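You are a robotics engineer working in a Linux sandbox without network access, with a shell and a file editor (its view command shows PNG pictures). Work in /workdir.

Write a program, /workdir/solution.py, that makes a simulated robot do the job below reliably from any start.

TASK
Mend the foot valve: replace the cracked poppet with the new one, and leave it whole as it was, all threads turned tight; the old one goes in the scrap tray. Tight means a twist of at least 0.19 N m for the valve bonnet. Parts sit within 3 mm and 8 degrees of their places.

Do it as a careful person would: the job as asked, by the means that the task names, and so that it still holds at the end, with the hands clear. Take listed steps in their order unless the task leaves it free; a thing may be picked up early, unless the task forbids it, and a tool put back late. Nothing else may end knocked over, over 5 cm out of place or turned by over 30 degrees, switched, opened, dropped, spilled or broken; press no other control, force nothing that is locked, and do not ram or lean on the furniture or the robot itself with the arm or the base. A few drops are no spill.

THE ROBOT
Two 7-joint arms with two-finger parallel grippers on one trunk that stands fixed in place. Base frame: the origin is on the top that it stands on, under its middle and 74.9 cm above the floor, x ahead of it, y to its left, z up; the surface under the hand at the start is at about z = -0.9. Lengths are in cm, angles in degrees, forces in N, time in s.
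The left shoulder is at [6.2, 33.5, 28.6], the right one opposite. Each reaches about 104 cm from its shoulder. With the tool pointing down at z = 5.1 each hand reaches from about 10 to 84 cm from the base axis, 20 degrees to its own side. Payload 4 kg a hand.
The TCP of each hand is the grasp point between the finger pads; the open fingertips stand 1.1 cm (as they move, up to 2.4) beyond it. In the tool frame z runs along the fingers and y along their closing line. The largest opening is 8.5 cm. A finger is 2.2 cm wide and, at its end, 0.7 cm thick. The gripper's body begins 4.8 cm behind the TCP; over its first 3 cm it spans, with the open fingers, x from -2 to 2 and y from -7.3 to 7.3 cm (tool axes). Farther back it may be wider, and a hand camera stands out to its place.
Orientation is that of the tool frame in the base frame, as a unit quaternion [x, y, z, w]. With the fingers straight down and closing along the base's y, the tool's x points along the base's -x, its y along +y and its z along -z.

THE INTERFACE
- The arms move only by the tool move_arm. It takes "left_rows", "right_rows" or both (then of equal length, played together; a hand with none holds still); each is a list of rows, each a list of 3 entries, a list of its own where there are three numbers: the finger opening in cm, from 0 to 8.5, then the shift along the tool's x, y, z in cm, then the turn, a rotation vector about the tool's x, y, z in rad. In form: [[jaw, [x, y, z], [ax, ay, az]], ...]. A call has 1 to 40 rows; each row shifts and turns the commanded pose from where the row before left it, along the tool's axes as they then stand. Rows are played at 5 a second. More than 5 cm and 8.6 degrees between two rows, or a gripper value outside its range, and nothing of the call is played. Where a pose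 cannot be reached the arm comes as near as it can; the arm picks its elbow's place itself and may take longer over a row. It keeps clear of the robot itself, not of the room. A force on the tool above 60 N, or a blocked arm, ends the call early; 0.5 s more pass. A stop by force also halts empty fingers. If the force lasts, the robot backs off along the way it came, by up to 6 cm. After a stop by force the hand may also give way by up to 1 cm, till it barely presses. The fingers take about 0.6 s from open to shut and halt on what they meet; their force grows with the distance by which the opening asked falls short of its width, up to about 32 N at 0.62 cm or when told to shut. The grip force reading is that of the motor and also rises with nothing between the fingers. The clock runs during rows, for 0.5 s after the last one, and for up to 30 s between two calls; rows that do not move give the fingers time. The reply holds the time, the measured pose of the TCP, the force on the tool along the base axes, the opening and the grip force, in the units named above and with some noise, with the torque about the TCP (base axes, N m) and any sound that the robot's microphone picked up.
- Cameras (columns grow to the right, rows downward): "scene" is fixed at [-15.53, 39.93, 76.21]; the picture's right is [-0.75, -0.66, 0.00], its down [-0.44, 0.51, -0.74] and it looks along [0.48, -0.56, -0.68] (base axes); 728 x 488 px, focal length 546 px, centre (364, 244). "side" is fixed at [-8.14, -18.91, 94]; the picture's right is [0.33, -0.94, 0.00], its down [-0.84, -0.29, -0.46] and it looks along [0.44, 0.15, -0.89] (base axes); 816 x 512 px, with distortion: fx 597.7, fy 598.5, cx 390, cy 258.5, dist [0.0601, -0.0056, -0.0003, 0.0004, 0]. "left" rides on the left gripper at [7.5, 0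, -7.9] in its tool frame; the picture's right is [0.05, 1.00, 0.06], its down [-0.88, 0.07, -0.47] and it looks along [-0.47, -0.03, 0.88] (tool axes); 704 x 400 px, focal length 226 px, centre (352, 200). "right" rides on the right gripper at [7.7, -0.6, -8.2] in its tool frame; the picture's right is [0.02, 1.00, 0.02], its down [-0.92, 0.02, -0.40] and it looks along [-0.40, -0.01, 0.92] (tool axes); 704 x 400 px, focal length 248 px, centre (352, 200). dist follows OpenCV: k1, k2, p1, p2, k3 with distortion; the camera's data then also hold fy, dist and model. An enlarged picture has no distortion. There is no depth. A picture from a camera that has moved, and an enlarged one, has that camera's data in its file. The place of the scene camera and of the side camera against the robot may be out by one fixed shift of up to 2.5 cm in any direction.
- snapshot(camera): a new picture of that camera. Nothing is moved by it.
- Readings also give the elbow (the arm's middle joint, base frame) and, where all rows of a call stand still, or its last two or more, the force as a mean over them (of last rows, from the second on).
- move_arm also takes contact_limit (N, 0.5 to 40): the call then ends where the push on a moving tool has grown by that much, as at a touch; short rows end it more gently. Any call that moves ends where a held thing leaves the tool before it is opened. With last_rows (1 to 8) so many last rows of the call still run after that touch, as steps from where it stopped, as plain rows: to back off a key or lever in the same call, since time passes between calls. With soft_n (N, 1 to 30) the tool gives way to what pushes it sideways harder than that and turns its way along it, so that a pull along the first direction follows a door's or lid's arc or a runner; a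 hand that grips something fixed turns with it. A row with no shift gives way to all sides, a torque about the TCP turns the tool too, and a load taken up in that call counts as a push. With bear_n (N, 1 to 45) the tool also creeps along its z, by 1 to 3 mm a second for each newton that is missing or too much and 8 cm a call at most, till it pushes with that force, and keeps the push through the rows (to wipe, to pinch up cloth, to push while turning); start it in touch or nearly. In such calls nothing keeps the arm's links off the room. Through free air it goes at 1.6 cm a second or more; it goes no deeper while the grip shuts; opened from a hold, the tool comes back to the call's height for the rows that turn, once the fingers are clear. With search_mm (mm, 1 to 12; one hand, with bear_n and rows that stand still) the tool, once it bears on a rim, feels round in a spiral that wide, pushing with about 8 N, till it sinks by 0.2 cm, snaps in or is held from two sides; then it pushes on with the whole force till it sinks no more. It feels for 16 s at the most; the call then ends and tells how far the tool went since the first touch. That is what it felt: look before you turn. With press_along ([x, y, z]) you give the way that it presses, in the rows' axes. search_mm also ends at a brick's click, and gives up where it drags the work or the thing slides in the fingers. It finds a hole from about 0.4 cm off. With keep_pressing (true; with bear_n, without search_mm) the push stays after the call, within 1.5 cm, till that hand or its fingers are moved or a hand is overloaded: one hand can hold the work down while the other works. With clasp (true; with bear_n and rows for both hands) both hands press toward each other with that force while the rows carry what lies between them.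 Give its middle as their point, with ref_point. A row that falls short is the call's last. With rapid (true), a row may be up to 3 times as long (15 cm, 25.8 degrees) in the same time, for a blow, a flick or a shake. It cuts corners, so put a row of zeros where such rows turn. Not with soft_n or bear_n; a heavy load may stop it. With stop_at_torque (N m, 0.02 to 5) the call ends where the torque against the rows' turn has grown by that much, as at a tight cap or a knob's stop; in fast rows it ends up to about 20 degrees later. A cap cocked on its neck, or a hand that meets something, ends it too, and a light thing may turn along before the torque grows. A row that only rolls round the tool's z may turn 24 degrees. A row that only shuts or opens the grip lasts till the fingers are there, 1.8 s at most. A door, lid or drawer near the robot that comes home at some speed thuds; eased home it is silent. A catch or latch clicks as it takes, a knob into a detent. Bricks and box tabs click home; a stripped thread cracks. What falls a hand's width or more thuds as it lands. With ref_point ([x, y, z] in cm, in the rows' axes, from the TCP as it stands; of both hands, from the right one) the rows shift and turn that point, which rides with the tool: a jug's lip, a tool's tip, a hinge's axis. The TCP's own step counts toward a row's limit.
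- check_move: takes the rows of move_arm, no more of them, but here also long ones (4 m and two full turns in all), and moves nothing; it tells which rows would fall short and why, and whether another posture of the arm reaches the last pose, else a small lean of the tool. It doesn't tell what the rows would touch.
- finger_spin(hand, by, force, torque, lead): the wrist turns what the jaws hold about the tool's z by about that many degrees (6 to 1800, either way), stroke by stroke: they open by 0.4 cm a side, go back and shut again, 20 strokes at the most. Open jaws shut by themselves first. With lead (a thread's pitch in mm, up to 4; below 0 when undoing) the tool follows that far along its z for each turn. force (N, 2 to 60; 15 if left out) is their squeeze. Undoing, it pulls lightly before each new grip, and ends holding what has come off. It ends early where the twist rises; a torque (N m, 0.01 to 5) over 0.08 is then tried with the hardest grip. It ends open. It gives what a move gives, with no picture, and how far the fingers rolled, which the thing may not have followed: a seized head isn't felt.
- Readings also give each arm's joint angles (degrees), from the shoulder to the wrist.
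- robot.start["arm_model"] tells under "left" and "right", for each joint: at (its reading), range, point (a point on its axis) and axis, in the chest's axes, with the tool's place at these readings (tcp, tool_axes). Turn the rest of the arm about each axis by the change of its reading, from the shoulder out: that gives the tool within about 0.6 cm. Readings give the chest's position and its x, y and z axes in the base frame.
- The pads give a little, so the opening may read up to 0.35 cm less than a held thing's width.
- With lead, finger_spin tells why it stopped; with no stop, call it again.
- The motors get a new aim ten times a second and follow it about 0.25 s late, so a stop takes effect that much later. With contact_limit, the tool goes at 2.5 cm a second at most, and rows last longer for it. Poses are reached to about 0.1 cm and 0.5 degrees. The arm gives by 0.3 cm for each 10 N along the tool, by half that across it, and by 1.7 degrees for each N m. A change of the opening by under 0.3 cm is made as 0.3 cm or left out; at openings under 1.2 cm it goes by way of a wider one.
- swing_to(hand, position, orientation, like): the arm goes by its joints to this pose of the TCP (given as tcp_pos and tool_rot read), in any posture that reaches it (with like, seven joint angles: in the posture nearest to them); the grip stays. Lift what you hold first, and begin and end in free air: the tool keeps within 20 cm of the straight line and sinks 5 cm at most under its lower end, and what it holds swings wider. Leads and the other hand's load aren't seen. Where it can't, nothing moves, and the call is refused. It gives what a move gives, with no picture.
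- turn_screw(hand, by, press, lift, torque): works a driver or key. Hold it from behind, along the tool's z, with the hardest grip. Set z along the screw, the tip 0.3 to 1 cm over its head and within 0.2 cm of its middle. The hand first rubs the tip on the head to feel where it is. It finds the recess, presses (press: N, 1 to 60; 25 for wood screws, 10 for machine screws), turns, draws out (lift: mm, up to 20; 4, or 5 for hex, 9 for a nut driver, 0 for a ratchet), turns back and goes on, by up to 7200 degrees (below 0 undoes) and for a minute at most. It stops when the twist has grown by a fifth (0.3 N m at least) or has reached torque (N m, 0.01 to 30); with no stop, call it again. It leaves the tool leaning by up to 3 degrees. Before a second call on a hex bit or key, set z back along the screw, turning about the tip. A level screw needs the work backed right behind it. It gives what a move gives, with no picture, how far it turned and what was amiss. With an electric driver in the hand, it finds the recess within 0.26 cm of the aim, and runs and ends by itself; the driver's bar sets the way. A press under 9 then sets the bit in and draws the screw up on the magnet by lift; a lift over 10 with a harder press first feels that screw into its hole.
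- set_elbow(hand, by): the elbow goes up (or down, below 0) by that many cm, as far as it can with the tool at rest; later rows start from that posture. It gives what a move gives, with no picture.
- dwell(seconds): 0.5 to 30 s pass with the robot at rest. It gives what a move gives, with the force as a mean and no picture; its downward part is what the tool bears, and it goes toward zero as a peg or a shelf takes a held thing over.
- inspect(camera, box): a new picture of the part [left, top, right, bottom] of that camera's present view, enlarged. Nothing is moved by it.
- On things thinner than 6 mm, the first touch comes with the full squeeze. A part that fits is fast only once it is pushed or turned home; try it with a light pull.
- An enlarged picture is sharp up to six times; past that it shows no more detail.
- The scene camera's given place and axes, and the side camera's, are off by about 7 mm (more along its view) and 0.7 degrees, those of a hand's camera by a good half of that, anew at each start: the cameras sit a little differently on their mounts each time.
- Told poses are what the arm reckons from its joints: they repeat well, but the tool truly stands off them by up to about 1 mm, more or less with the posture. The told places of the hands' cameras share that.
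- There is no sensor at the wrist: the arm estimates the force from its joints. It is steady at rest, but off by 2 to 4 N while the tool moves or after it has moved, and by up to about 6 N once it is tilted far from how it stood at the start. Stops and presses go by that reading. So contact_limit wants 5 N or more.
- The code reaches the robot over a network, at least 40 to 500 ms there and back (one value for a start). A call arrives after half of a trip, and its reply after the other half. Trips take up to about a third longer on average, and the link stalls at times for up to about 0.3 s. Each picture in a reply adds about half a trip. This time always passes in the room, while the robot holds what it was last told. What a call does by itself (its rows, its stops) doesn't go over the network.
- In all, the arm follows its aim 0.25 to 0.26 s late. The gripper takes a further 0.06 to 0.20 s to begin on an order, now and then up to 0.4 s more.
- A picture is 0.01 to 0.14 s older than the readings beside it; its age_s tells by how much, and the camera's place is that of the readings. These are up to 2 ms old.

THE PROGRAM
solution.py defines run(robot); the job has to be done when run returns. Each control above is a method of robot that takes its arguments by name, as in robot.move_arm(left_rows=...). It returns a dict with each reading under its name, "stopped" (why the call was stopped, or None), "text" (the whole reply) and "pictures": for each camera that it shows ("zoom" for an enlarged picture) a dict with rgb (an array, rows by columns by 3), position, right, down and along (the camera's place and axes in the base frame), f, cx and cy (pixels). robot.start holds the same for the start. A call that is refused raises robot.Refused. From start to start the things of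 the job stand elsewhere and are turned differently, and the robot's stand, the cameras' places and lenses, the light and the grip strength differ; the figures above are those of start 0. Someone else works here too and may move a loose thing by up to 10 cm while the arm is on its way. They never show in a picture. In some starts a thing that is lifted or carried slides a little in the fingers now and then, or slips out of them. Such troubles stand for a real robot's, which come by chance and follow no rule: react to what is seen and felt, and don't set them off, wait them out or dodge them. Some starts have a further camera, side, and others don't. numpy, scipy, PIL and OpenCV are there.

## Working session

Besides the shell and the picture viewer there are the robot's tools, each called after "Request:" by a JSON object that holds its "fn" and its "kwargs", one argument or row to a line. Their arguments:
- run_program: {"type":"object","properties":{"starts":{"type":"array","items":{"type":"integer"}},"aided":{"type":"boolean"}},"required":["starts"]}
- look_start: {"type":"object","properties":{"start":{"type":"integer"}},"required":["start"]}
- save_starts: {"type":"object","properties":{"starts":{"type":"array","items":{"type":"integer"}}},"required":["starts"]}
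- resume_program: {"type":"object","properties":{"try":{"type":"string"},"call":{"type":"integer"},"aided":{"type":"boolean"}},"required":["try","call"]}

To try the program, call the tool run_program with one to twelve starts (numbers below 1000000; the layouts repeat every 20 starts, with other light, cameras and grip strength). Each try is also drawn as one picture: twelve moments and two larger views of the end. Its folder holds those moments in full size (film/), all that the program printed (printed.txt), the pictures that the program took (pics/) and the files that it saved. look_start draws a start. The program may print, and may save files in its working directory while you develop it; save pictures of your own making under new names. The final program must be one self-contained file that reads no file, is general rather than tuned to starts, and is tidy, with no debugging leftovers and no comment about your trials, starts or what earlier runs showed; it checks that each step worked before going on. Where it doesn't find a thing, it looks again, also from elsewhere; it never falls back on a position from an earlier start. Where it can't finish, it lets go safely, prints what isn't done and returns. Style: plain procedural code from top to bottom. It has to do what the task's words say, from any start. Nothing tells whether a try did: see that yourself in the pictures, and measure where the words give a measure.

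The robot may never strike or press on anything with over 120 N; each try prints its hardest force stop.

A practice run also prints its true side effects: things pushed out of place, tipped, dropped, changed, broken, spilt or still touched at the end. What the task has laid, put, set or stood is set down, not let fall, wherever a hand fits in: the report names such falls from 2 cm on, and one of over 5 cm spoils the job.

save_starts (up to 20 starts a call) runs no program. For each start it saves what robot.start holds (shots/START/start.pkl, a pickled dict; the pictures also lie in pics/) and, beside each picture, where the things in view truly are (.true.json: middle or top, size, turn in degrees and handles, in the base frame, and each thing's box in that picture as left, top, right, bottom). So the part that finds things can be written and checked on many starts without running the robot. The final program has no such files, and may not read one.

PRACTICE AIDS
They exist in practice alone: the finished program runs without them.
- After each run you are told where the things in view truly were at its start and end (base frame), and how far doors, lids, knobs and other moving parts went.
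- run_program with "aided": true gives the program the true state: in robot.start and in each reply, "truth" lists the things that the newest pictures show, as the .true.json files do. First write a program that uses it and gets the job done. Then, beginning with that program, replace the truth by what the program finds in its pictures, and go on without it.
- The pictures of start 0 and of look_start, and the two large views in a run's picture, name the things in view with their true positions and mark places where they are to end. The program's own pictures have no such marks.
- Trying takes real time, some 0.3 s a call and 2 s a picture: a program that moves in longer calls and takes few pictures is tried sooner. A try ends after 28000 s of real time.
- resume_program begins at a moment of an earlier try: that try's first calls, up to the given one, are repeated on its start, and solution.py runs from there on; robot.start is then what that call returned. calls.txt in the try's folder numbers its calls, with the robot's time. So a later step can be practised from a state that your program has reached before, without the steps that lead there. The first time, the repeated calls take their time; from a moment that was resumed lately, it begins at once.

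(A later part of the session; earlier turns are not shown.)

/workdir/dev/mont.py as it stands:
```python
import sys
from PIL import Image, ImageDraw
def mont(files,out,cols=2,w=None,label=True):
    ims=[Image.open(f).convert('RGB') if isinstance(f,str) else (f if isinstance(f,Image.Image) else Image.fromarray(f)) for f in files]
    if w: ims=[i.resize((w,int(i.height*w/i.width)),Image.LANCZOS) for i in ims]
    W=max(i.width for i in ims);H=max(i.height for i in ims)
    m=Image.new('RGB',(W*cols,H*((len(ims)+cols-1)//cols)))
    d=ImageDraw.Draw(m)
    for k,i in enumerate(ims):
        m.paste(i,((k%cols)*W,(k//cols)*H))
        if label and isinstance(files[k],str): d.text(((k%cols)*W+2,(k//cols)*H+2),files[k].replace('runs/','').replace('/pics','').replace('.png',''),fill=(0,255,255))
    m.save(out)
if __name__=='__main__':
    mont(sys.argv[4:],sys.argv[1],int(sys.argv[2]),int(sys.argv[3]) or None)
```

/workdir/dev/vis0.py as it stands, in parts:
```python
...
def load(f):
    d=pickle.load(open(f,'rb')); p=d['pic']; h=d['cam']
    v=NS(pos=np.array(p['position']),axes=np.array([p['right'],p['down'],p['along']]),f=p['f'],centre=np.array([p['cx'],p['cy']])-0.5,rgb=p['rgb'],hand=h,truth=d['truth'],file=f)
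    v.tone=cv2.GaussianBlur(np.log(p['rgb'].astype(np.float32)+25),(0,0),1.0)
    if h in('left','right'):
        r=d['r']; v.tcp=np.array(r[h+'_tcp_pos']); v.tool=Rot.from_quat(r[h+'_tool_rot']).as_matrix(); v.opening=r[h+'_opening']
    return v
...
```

```bash
cd /workdir && awk '$1>=376 && $1<=470' runs/013_start6/log.txt | grep -E "look w|best_fit|best_hold" | sed -E 's/\{foot=[^}]*\} ->/->/' | cut -c1-210| head -30; echo; awk '$1>=60 && $1<=215' runs/013_start9/log.txt | grep -v "look w\|is_it\|best_fit \[view\]" | sed -E 's/(left|right) joints allow.*z of//' | cut -c1-190 | head -90
```

```text
 381.3   look w029_hunt.pkl [ 31.52 -10.5   -0.58]
 381.3   look w030_hunt.pkl [ 33.27 -16.    -0.16]
 381.3   = best_fit [view] spacer -> {foot=[ 33.21 -16.09  -0.88] axis=[0.07 0.03 1.  ] score=0.87} cpu 0.2 TRUTH [33.3, -16.2, -0.2] tilt 180 ERR [-0.06  0.12 -0.25]
 393.5    look w031_close_views.pkl [ 33.24 -16.08  -0.45]
 402.7    look w032_close_views.pkl [ 33.24 -16.08  -0.45]
 402.7   = best_fit [view, view] spacer -> {foot=[ 35.67 -12.45   2.58] axis=[-0.99 -0.07 -0.12] score=0.11} cpu 1.2 
 408.4   look w033_hunt.pkl [ 34.52 -22.     0.73]
 408.4   = best_fit [view] spacer -> {foot=[ 35.24 -21.9    0.88] axis=[-0.66  0.75  0.  ] score=0.56} cpu 0.2 
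 408.4   look w034_hunt.pkl [40.52  2.25  0.73]
 408.4   = best_fit [view] spacer -> {foot=[40.8   2.06  0.63] axis=[ 0.88  0.48 -0.08] score=0.67} cpu 0.2 
 408.4   look w035_hunt.pkl [ 49.52 -10.5   -0.58]
 408.4   look w036_hunt.pkl [ 43.02 -11.     0.73]
 408.4   = best_fit [view] spacer -> {foot=[ 45.01 -10.89   0.17] axis=[-0.97 -0.19  0.14] score=0.58} cpu 0.2 
 408.4   look w037_hunt.pkl [41.52 -4.    0.73]
 408.4   = best_fit [view] spacer -> {foot=[41.16 -4.39  0.6 ] axis=[ 0.89  0.45 -0.13] score=0.66} cpu 0.2 
 408.4   look w038_hunt.pkl [44.77  1.    0.73]
 408.4   = best_fit [view] spacer -> {foot=[44.35  1.19  0.56] axis=[ 0.97  0.21 -0.09] score=0.57} cpu 0.2 
 408.4   look w039_hunt.pkl [ 13.52 -10.5   -0.58]
 408.4   look w040_hunt.pkl [14.27  0.5   1.53]
 408.4   = best_fit [view] spacer -> {foot=[14.25  0.96  1.68] axis=[ 0.03 -0.98 -0.17] score=0.66} cpu 0.2 
 408.4   look w041_hunt.pkl [11.52  2.25  1.53]
 408.4   = best_fit [view] spacer -> {foot=[11.11  2.08  1.48] axis=[ 0.34  0.94 -0.08] score=0.60} cpu 0.2 
 408.4   look w042_hunt.pkl [16.27 -3.25  0.73]
 408.4   = best_fit [view] spacer -> {foot=[15.21 -1.9   0.46] axis=[ 0.04 -0.99 -0.13] score=0.59} cpu 0.2 
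 408.4   look w043_hunt.pkl [ 31.52 -40.5   -0.58]
 408.4   look w044_hunt.pkl [ 25.02 -43.5    0.73]
 408.4   = best_fit [view] spacer -> {foot=[ 24.45 -43.63   0.68] axis=[ 0.81 -0.59 -0.01] score=0.59} cpu 0.2 
 408.4   look w045_hunt.pkl [ 23.02 -46.25   0.73]
 408.4   = best_fit [view] spacer -> {foot=[ 21.39 -46.24   0.8 ] axis=[ 0.8 -0.6  0. ] score=0.61} cpu 0.2 
 408.4   look w046_hunt.pkl [ 28.52 -46.     0.73]

  61.3   . move r 7  [25.93, -13.92, 38.07] h-0/l-0 F [-1.4, -0.7, 1.2] Mz 0.03 o 8.53 j [25, -4, -16, 97, -1, 87, -41] ez 70 : [130.0, -220.0]
  64.0  = map_bench -> True cpu 2.2 valve [ 15.  -26.   -0.5] {foot=[ 15.   -26.     4.76] axis=[0. 0. 1.] score=0.58} tray [20.12 -4.7   0.  ]
  64.0  > touch_bench
  64.0   . move r 12  [30.1, -48.08, 39.81] h0/l-0 F [-1.7, -0.3, 0.8] Mz 0.1 o 8.53 j [6, -6, 34, 94, 3, 90, 27] ez 70 : [200.0, -210.0]
  70.1   . move l 20  [26.98, 12.03, 14.1] h-45/l0 F [1.5, 1.3, 0.0] Mz 0.16 o 1.97 j [38, 14, -7, 127, 2, 39, -2] ez 69 : [260.0, -260.0]
  76.0   . move l 21 9 [27.02, 12.03, 4.0] h-45/l-0 F [-0.1, 0.4, 0.9] Mz 0.19 o 1.97 j [41, 29, -3, 133, 6, 16, -6] ez 65 : [250.0, -250.0]
  80.9   . move l 31 6 [27.0, 12.0, 1.89] h-45/l-0 F [0.9, 1.4, 2.0] Mz 0.11 o 2.0 j [42, 33, -2, 134, 7, 11, -6] ez 63 : [250.0, -250.0] stopped in row 17 (left hand): TOUCH
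  85.0   . move l 16 6 [27.0, 11.99, 1.89] h-45/l-0 F [0.6, 0.9, 2.6] Mz 0.13 o 2.0 j [42, 33, -2, 134, 7, 11, -6] ez 63 : [250.0, -250.0] stopped in row 3 (left hand): TOUCH
  86.3  = touch_bench -> True cpu 0.5 
  86.3  > measure_valve
  86.3   > close_views bonnet {foot=[ 15.   -26.     4.15] axis=[0. 0. 1.]}
  86.3    . swin r 0  [13.13, -60.03, 35.57] h-30/l0 F [-0.2, 0.3, 1.6] Mz -0.08 o 8.53 j [27, -33, 61, 103, 29, 94, 1] ez 64
  88.9    . move l 18  [14.82, -25.99, 18.65] h-0/l-0 F [1.3, 1.2, 2.0] Mz 0.04 o 6.0 j [79, 44, -3, 61, 2, 73, -82] ez 58 : [20.0, -90.0]
  93.5    . move l 25  [15.46, -25.5, 18.67] h-135/l-20 F [1.0, 1.3, 1.2] Mz 0.12 o 6.0 j [47, 45, -44, 78, 16, 54, 46] ez 58 : [160.0, -260.0]
  99.9   = close_views -> [view, view] cpu 0.5 
  99.9  = measure_valve -> True cpu 1.7 valve [ 15.29 -26.32  -0.51] size 1.020 TRUTH [15.2, -26.3, 9.1] tilt 0 ERR [ 0.09 -0.02  0.1 ]
  99.9  > hunt new poppet
  99.9   . move l 30  [30.0, 48.01, 40.27] h0/l-0 F [0.0, -0.6, 0.7] Mz 0.06 o 6.0 j [-15, -4, 15, 93, 1, 91, 30] ez 70 : [150.0, -200.0]
 108.8   . swin r 0  [38.03, -29.99, 41.97] h-0/l0 F [-1.4, -1.8, 0.2] Mz -0.03 o 8.53 j [12, 1, 6, 84, 0, 94, -5] ez 70
 112.4   . move r 9  [25.87, -14.07, 38.11] h0/l0 F [-1.2, -0.5, 0.6] Mz -0.06 o 8.53 j [26, -5, -14, 97, -1, 87, -40] ez 70 : [130.0, -220.0]
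 115.3   > close_views new poppet {foot=[ 23.82 -22.63  -0.63] axis=[ 0. -0.  1.] score=0.83}
 115.3    . move r 12  [30.0, -47.98, 39.9] h0/l-0 F [-1.7, -0.3, 0.3] Mz 0.08 o 8.53 j [5, -6, 33, 94, 3, 90, 27] ez 70 : [200.0, -210.0]
 133.8    . move l 30  [23.67, -22.65, 14.36] h0/l-0 F [0.1, 0.1, 0.8] Mz -0.05 o 6.0 j [55, 50, -37, 68, 29, 70, -91] ez 55 : [290.0, -130.0]
 140.9    . move l 7 9 [23.79, -22.6, 11.09] h-0/l0 F [1.0, 0.5, 2.2] Mz 0.1 o 6.0 j [55, 52, -35, 70, 30, 66, -91] ez 54 : [290.0, -130.0]
 143.0    . move l 14  [23.82, -22.56, 14.45] h-90/l-0 F [0.3, 0.1, 1.0] Mz -0.06 o 6.0 j [48, 56, -55, 68, 45, 76, -10] ez 52 : [200.0, -220.0]
 147.4    . move l 7 9 [23.8, -22.71, 11.19] h-90/l0 F [1.0, 0.9, 0.5] Mz 0.09 o 6.0 j [48, 58, -53, 70, 46, 72, -11] ez 50 : [200.0, -220.0]
 149.5   = close_views -> [view, view] cpu 0.4 
 149.5   = best_fit [view, view] new poppet {foot=[ 23.82 -22.63  -0.63] axis=[ 0. -0.  1.] score=0.83} -> {foot=[ 23.95 -22.89  -0.36] axis=[ 0.01 -0.01  1.  ] score=0.82} cpu 2.7 TRUTH [23
 149.5  > pick_up bonnet bench
 149.5   = best_hold bonnet bench -> hold(left h-30 l0 s0 tcp[ 15.29 -26.32  13.52] foot[ 0.    0.   -9.27]) cpu 0.5 strain 2.2
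 149.5   . swin r 0  [12.1, -60.29, 35.57] h-32/l-0 F [-1.1, -1.7, -1.2] Mz 0.0 o 8.53 j [24, -33, 61, 103, 28, 94, 1] ez 63
 155.3   CHECK left hand would fall short: row 5, 6 (row 5: the arm would meet the robot's body; short by 1.1 cm and 0.0 degrees; no clear posture reaches the last pose from here; it does wi
 155.3   CHECK left hand would fall short: row 6, 7 (row 6: the arm would meet the robot's body; short by 0.9 cm and 0.0 degrees; no clear posture reaches the last pose from here; it does wi
 155.3   CHECK left hand would fall short: row 7, 8 (row 7: the arm would meet the robot's body; short by 0.9 cm and 0.0 degrees; no clear posture reaches the last pose from here; it does wi
 155.3   . move l 15  [15.32, -26.34, 17.64] h-30/l-0 F [0.6, 2.2, 0.9] Mz 0.09 o 4.41 j [104, 53, 55, 63, -41, 82, -26] ez 53 : [0.0, 0.0]
 163.5   refine bonnet 1 {foot=[ 15.26 -26.31   4.22] axis=[0. 0. 1.] score=0.77} moved [-0.04  0.01 -0.03]
 163.5   = locate left bonnet {foot=[ 15.29 -26.32   4.25] axis=[0. 0. 1.]} 1.20 -> {foot=[ 15.26 -26.31   4.22] axis=[0. 0. 1.] score=0.77} cpu 0.1 TRUTH [15.2, -26.3, 9.1] tilt 0 ERR [ 0.0
 163.5   . move l 1  [15.26, -26.31, 17.5] h-30/l-0 F [0.1, 2.1, 0.6] Mz 0.16 o 4.41 j [104, 53, 55, 63, -41, 81, -26] ez 53 : [0.0, 0.0]
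 164.8   . move l 12 7 [15.28, -26.3, 17.36] h-30/l-0 F [-0.2, 1.6, 1.1] Mz 0.11 o 4.41 j [104, 53, 55, 63, -41, 81, -26] ez 53 left hand out of reach, approached as far as the arm can: row 
 165.9  PRINT Trying again: the left hand can't get round the bonnet
 165.9  > back_off
 165.9  > hunt bonnet
 165.9   > close_views bonnet {foot=[ 15.29 -26.32   4.25] axis=[0. 0. 1.]}
 165.9    . move l 20  [15.65, -25.74, 18.87] h-120/l-20 F [0.2, 0.9, 0.0] Mz 0.03 o 6.0 j [92, 37, 32, 84, -42, 57, 74] ez 61 : [170.0, -180.0]
 171.4    . move l 23  [15.24, -26.39, 19.13] h30/l0 F [1.0, 0.9, 0.9] Mz 0.0 o 6.0 j [98, 48, 39, 60, -29, 79, -93] ez 56 : [50.0, -50.0]
 178.8   = close_views -> [view, view] cpu 0.5 
 178.8   = best_fit [view, view] bonnet {foot=[ 15.29 -26.32   4.25] axis=[0. 0. 1.]} -> {foot=[ 15.32 -26.35   4.27] axis=[-0.  0.  1.] score=0.87} cpu 1.4 TRUTH [15.2, -26.3, 9.1] tilt 0 E
 178.8  > pick_up bonnet bench
 178.8   = best_hold bonnet bench -> hold(left h-15 l0 s0 tcp[ 15.29 -26.33  13.54] foot[ 0.    0.   -9.27]) cpu 0.1 strain 6.0
 178.8   . move l 8  [15.27, -26.29, 17.54] h-15/l-0 F [0.8, 0.0, 1.1] Mz 0.07 o 4.41 j [94, 47, 30, 63, -22, 74, -51] ez 57 : [10.0, -100.0]
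 183.8   refine bonnet 1 {foot=[ 15.31 -26.31   4.25] axis=[0. 0. 1.] score=0.76} moved [ 0.02  0.02 -0.01]
 183.8   = locate left bonnet {foot=[ 15.29 -26.33   4.27] axis=[0. 0. 1.]} 1.20 -> {foot=[ 15.31 -26.31   4.25] axis=[0. 0. 1.] score=0.76} cpu 0.1 TRUTH [15.2, -26.3, 9.1] tilt 0 ERR [ 0.1
 183.8   . move l 12 7 [15.31, -26.39, 13.6] h-15/l0 F [0.0, 0.9, 1.4] Mz 0.24 o 4.41 j [94, 49, 28, 65, -23, 70, -51] ez 55 : [0.0, -100.0]
 187.3   > unscrew hold(left h-15 l0 s0 tcp[ 15.31 -26.31  13.53] foot[ 0.    0.   -9.27])
 187.3    . move l 6  [15.4, -26.28, 13.55] h-22/l0 F [0.0, 0.5, 0.9] Mz 0.1 o 4.41 j [93, 49, 27, 65, -21, 69, -44] ez 55 left hand out of reach, approached as far as the arm can: row 2 (ro
 188.4    . move l 1  [15.35, -26.37, 13.6] h-22/l0 F [0.2, -1.3, 1.2] Mz -0.07 o 2.93 j [93, 49, 27, 65, -21, 69, -44] ez 55 : [0.0, -100.0]
 190.3    . move l 7  [15.38, -26.24, 13.63] h30/l-0 F [1.5, -1.6, -0.4] Mz 0.11 o 2.84 j [99, 51, 39, 66, -31, 72, -91] ez 54 : [50.0, -50.0]
 192.5    . move l 6 12 [15.37, -26.24, 13.63] h30/l-0 F [-0.6, -0.9, -0.5] Mz 0.15 o 2.84 j [99, 51, 39, 66, -31, 72, -91] ez 54 : [50.0, -50.0] stopped in row 6 (left hand): TOUCH
 194.6    . move l 1  [15.29, -26.29, 13.64] h30/l-0 F [-0.3, -0.1, -0.4] Mz -0.02 o 4.03 j [99, 51, 39, 66, -31, 72, -91] ez 54 : [50.0, -50.0]
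 195.7    . move l 12  [15.32, -26.27, 13.55] h-22/l0 F [-0.3, -0.1, -0.7] Mz 0.01 o 4.03 j [93, 49, 26, 66, -20, 69, -45] ez 55 left hand out of reach, approached as far as the arm can: row
 198.1    . move l 1  [15.28, -26.32, 13.55] h-22/l0 F [-0.4, -1.4, 0.1] Mz 0.11 o 2.99 j [93, 49, 26, 66, -20, 69, -45] ez 55 : [0.0, -110.0]
 199.2    . move l 7  [15.22, -26.32, 13.59] h30/l0 F [-2.1, -1.2, 0.9] Mz -0.05 o 2.84 j [98, 51, 38, 66, -30, 71, -91] ez 54 : [50.0, -60.0]
 201.3    . move l 7 12 [15.23, -26.33, 13.6] h30/l0 F [-0.7, -0.1, 0.8] Mz 0.12 o 2.84 j [98, 51, 37, 66, -30, 72, -92] ez 54 : [50.0, -60.0] stopped in row 7 (left hand): TOUCH
 203.5    . move l 1  [15.33, -26.27, 13.62] h30/l0 F [0.1, 0.6, 0.3] Mz 0.05 o 4.03 j [98, 51, 37, 66, -30, 72, -91] ez 54 : [50.0, -60.0]
 204.6    . move l 12  [15.34, -26.22, 13.65] h-22/l0 F [0.6, 1.3, -0.1] Mz -0.01 o 4.03 j [92, 49, 24, 65, -19, 69, -46] ez 56 left hand out of reach, approached as far as the arm can: row 
 206.9    . move l 1  [15.28, -26.33, 13.69] h-22/l0 F [-0.3, -1.9, 0.5] Mz 0.05 o 2.96 j [92, 49, 24, 65, -19, 69, -46] ez 56 : [0.0, -110.0]
 208.1    . move l 7  [15.2, -26.34, 13.68] h30/l0 F [-2.8, -1.7, 2.0] Mz -0.06 o 2.84 j [98, 50, 37, 66, -29, 71, -92] ez 54 : [50.0, -60.0]
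 210.2    . move l 7 12 [15.2, -26.34, 13.68] h30/l0 F [-1.7, -1.2, 0.7] Mz -0.02 o 2.84 j [98, 50, 37, 66, -29, 71, -92] ez 54 : [50.0, -60.0] stopped in row 7 (left hand): TOUCH
 212.3    . move l 1  [15.4, -26.22, 13.68] h30/l-0 F [-0.5, 0.9, -0.1] Mz -0.04 o 4.03 j [98, 50, 37, 66, -29, 71, -92] ez 54 : [50.0, -60.0]
 213.7    . move l 12  [15.25, -26.28, 13.69] h-23/l-0 F [-0.4, 1.0, 1.3] Mz -0.12 o 4.03 j [92, 48, 23, 66, -18, 68, -46] ez 56 left hand out of reach, approached as far as the arm can: row
```

View /workdir/runs/013_start9/film.png

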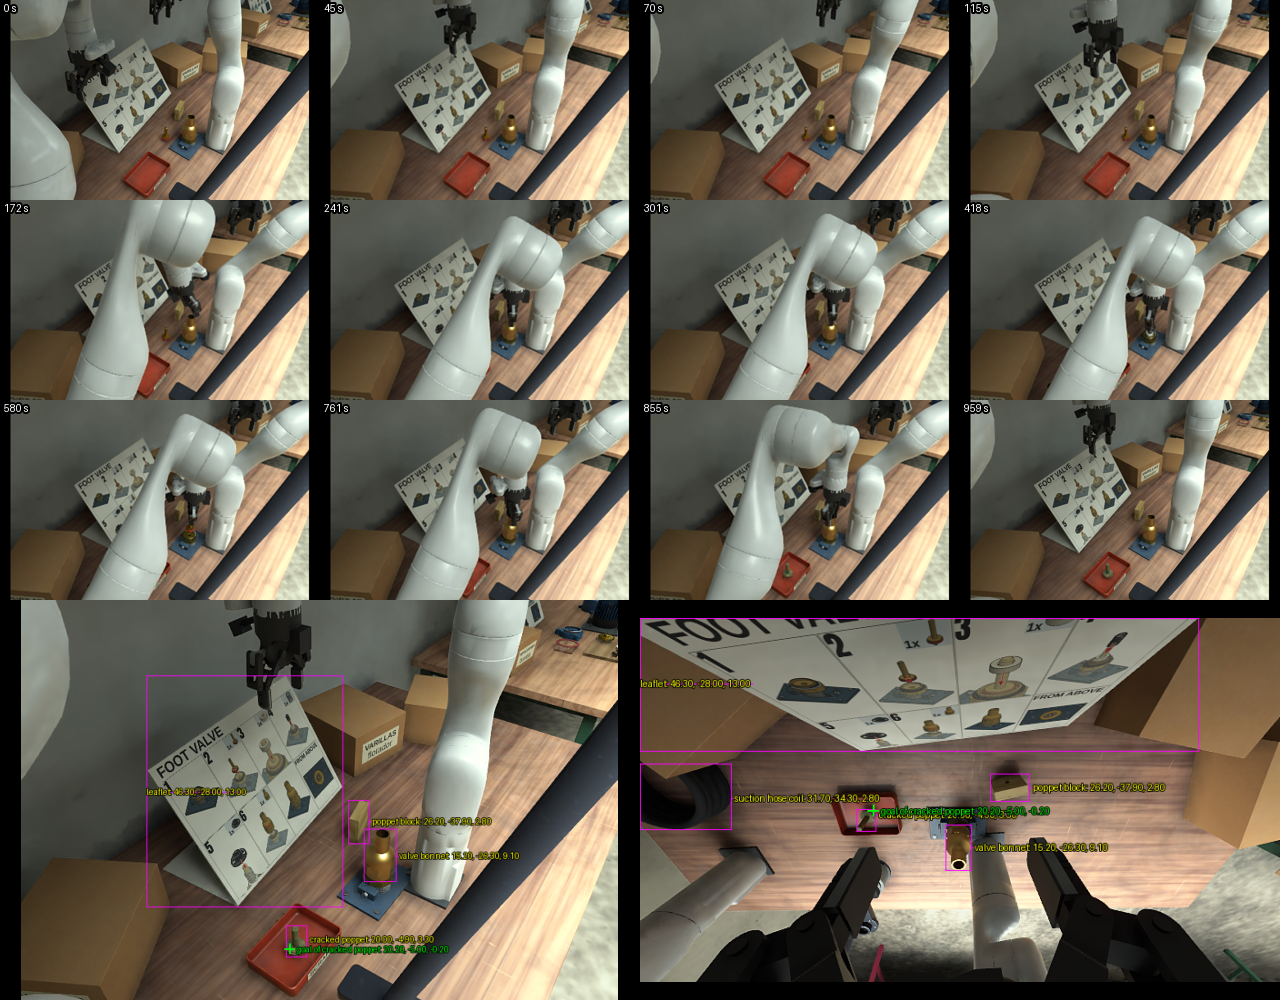

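```bash
cd /workdir && cat > dev/showw.py <<'EOF'
import sys,pickle,cv2
sys.path.insert(0,'/workdir/dev')
from mont import mont
from PIL import Image, ImageDraw
ims=[]
for f in sys.argv[4:]:
    im=Image.fromarray(cv2.imdecode(pickle.load(open(f,'rb'))['png'],1)); w=int(sys.argv[3]) or im.width
    im=im.resize((w,int(im.height*w/im.width)),Image.LANCZOS)
    ImageDraw.Draw(im).text((2,2),f.replace('runs/','')[:-4],fill=(0,255,255)); ims.append(im)
mont(ims,sys.argv[1],int(sys.argv[2]))
EOF
awk '$1>=405 && $1<=520' runs/013_start6/log.txt | grep -E "close_views.pkl|best_fit \[view, view|best_hold|True cpu|TRUTH|pick_up.pkl" | sed -E 's/\{foot=[^}]*\} -> \{/-> {/' | cut -c1-210| head -20; ls runs/013_start6/w* | wc -l; R=runs/013_start6; python dev/showw.py /tmp/a.png 3 520 $R/w029* $R/w030* $R/w031* $R/w034* $R/w040* $R/w043* $(ls $R/w*pick_up* | tail -5 | head -1) $(ls $R/w*pick_up* | sed -n 4p) $(ls $R/w*check_scrap* | tail -1)
```

```text
 408.4   = is_it view spacer {foot=[40.8   2.06  0.63] axis=[ 0.88  0.48 -0.08] score=0.67} -> True cpu 0.0 
 408.4   = is_it view spacer {foot=[41.16 -4.39  0.6 ] axis=[ 0.89  0.45 -0.13] score=0.66} -> True cpu 0.0 
 408.4   = is_it view spacer {foot=[37.73 20.32  0.68] axis=[ 0.98  0.11 -0.19] score=0.68} -> True cpu 0.0 
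 425.6   = is_it view spacer {foot=[ 39.65 -14.06  -0.52] axis=[-0.07  0.    1.  ] score=0.94} -> True cpu 0.0 
 438.8    look w057_close_views.pkl [ 39.63 -14.06  -0.09]
 445.0    look w058_close_views.pkl [ 39.63 -14.06  -0.09]
 445.0   = best_fit [view, view] spacer -> {foot=[ 39.74 -14.4   -0.76] axis=[-0.05  0.02  1.  ] score=0.87} cpu 1.1 
 445.0   = is_it view spacer {foot=[ 39.74 -14.4   -0.76] axis=[-0.05  0.02  1.  ] score=0.87} -> True cpu 0.0 
 445.0   = best_hold cracked poppet tray -> hold(right h135 l0 s0 tcp[14.27  4.18  9.09] foot[ 0.    0.   -6.35]) cpu 1.2 strain 0.2
 451.9   look w059_pick_up.pkl [14.27  4.18  6.12]
 451.9   = locate right cracked poppet {foot=[14.27  4.18  2.74] axis=[0. 0. 1.]} 1.20 -> {foot=[14.35  4.1   2.76] axis=[0. 0. 1.] score=0.73} cpu 0.1 TRUTH [14.3, 4.2, 6.1] tilt 0 ERR [ 0.05 -0.1   0.03]
 474.0   = lower -> True cpu 0.0 
 476.5   = locate right cracked poppet {foot=[27.97 24.04 -0.18] axis=[0. 0. 1.]} 1.20 -> {foot=[27.9  23.99 -0.17] axis=[0. 0. 1.] score=0.70} cpu 0.1 TRUTH [27.9, 24.1, 3.2] tilt 0 ERR [ 0.   -0.11  0.01]
 476.5   = best_hold new poppet valve -> hold(right h105 l0 s0 tcp[ 4.63 10.59  5.77] foot[ 0.    0.   -6.35]) cpu 0.9 strain 0.0
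 483.0   look w061_pick_up.pkl [ 4.63 10.59  2.79]
 483.0   = locate right new poppet {foot=[ 4.63 10.59 -0.58] axis=[ 0. -0.  1.]} 1.20 -> {foot=[ 4.66 10.57 -0.57] axis=[0. 0. 1.] score=0.79} cpu 0.1 TRUTH [4.6, 10.6, 2.8] tilt 0 ERR [ 0.06 -0.03 -0.  ]
 507.4   = lower -> True cpu 0.0 
 509.8   = locate right new poppet {foot=[14.32  4.17  2.74] axis=[0. 0. 1.]} 1.20 -> {foot=[14.3   4.09  2.75] axis=[0. 0. 1.] score=0.82} cpu 0.1 TRUTH [14.3, 4.2, 6.1] tilt 0 ERR [ 0.   -0.11  0.02]
 509.8   = best_hold spacer valve -> hold(right h150 l15 s15 tcp[ 39.2  -14.09   2.17] foot[ 0.13 -0.   -2.81]) cpu 0.5 strain 3.1
 517.7   look w063_pick_up.pkl [ 39.72 -14.39  -0.16]
76
```

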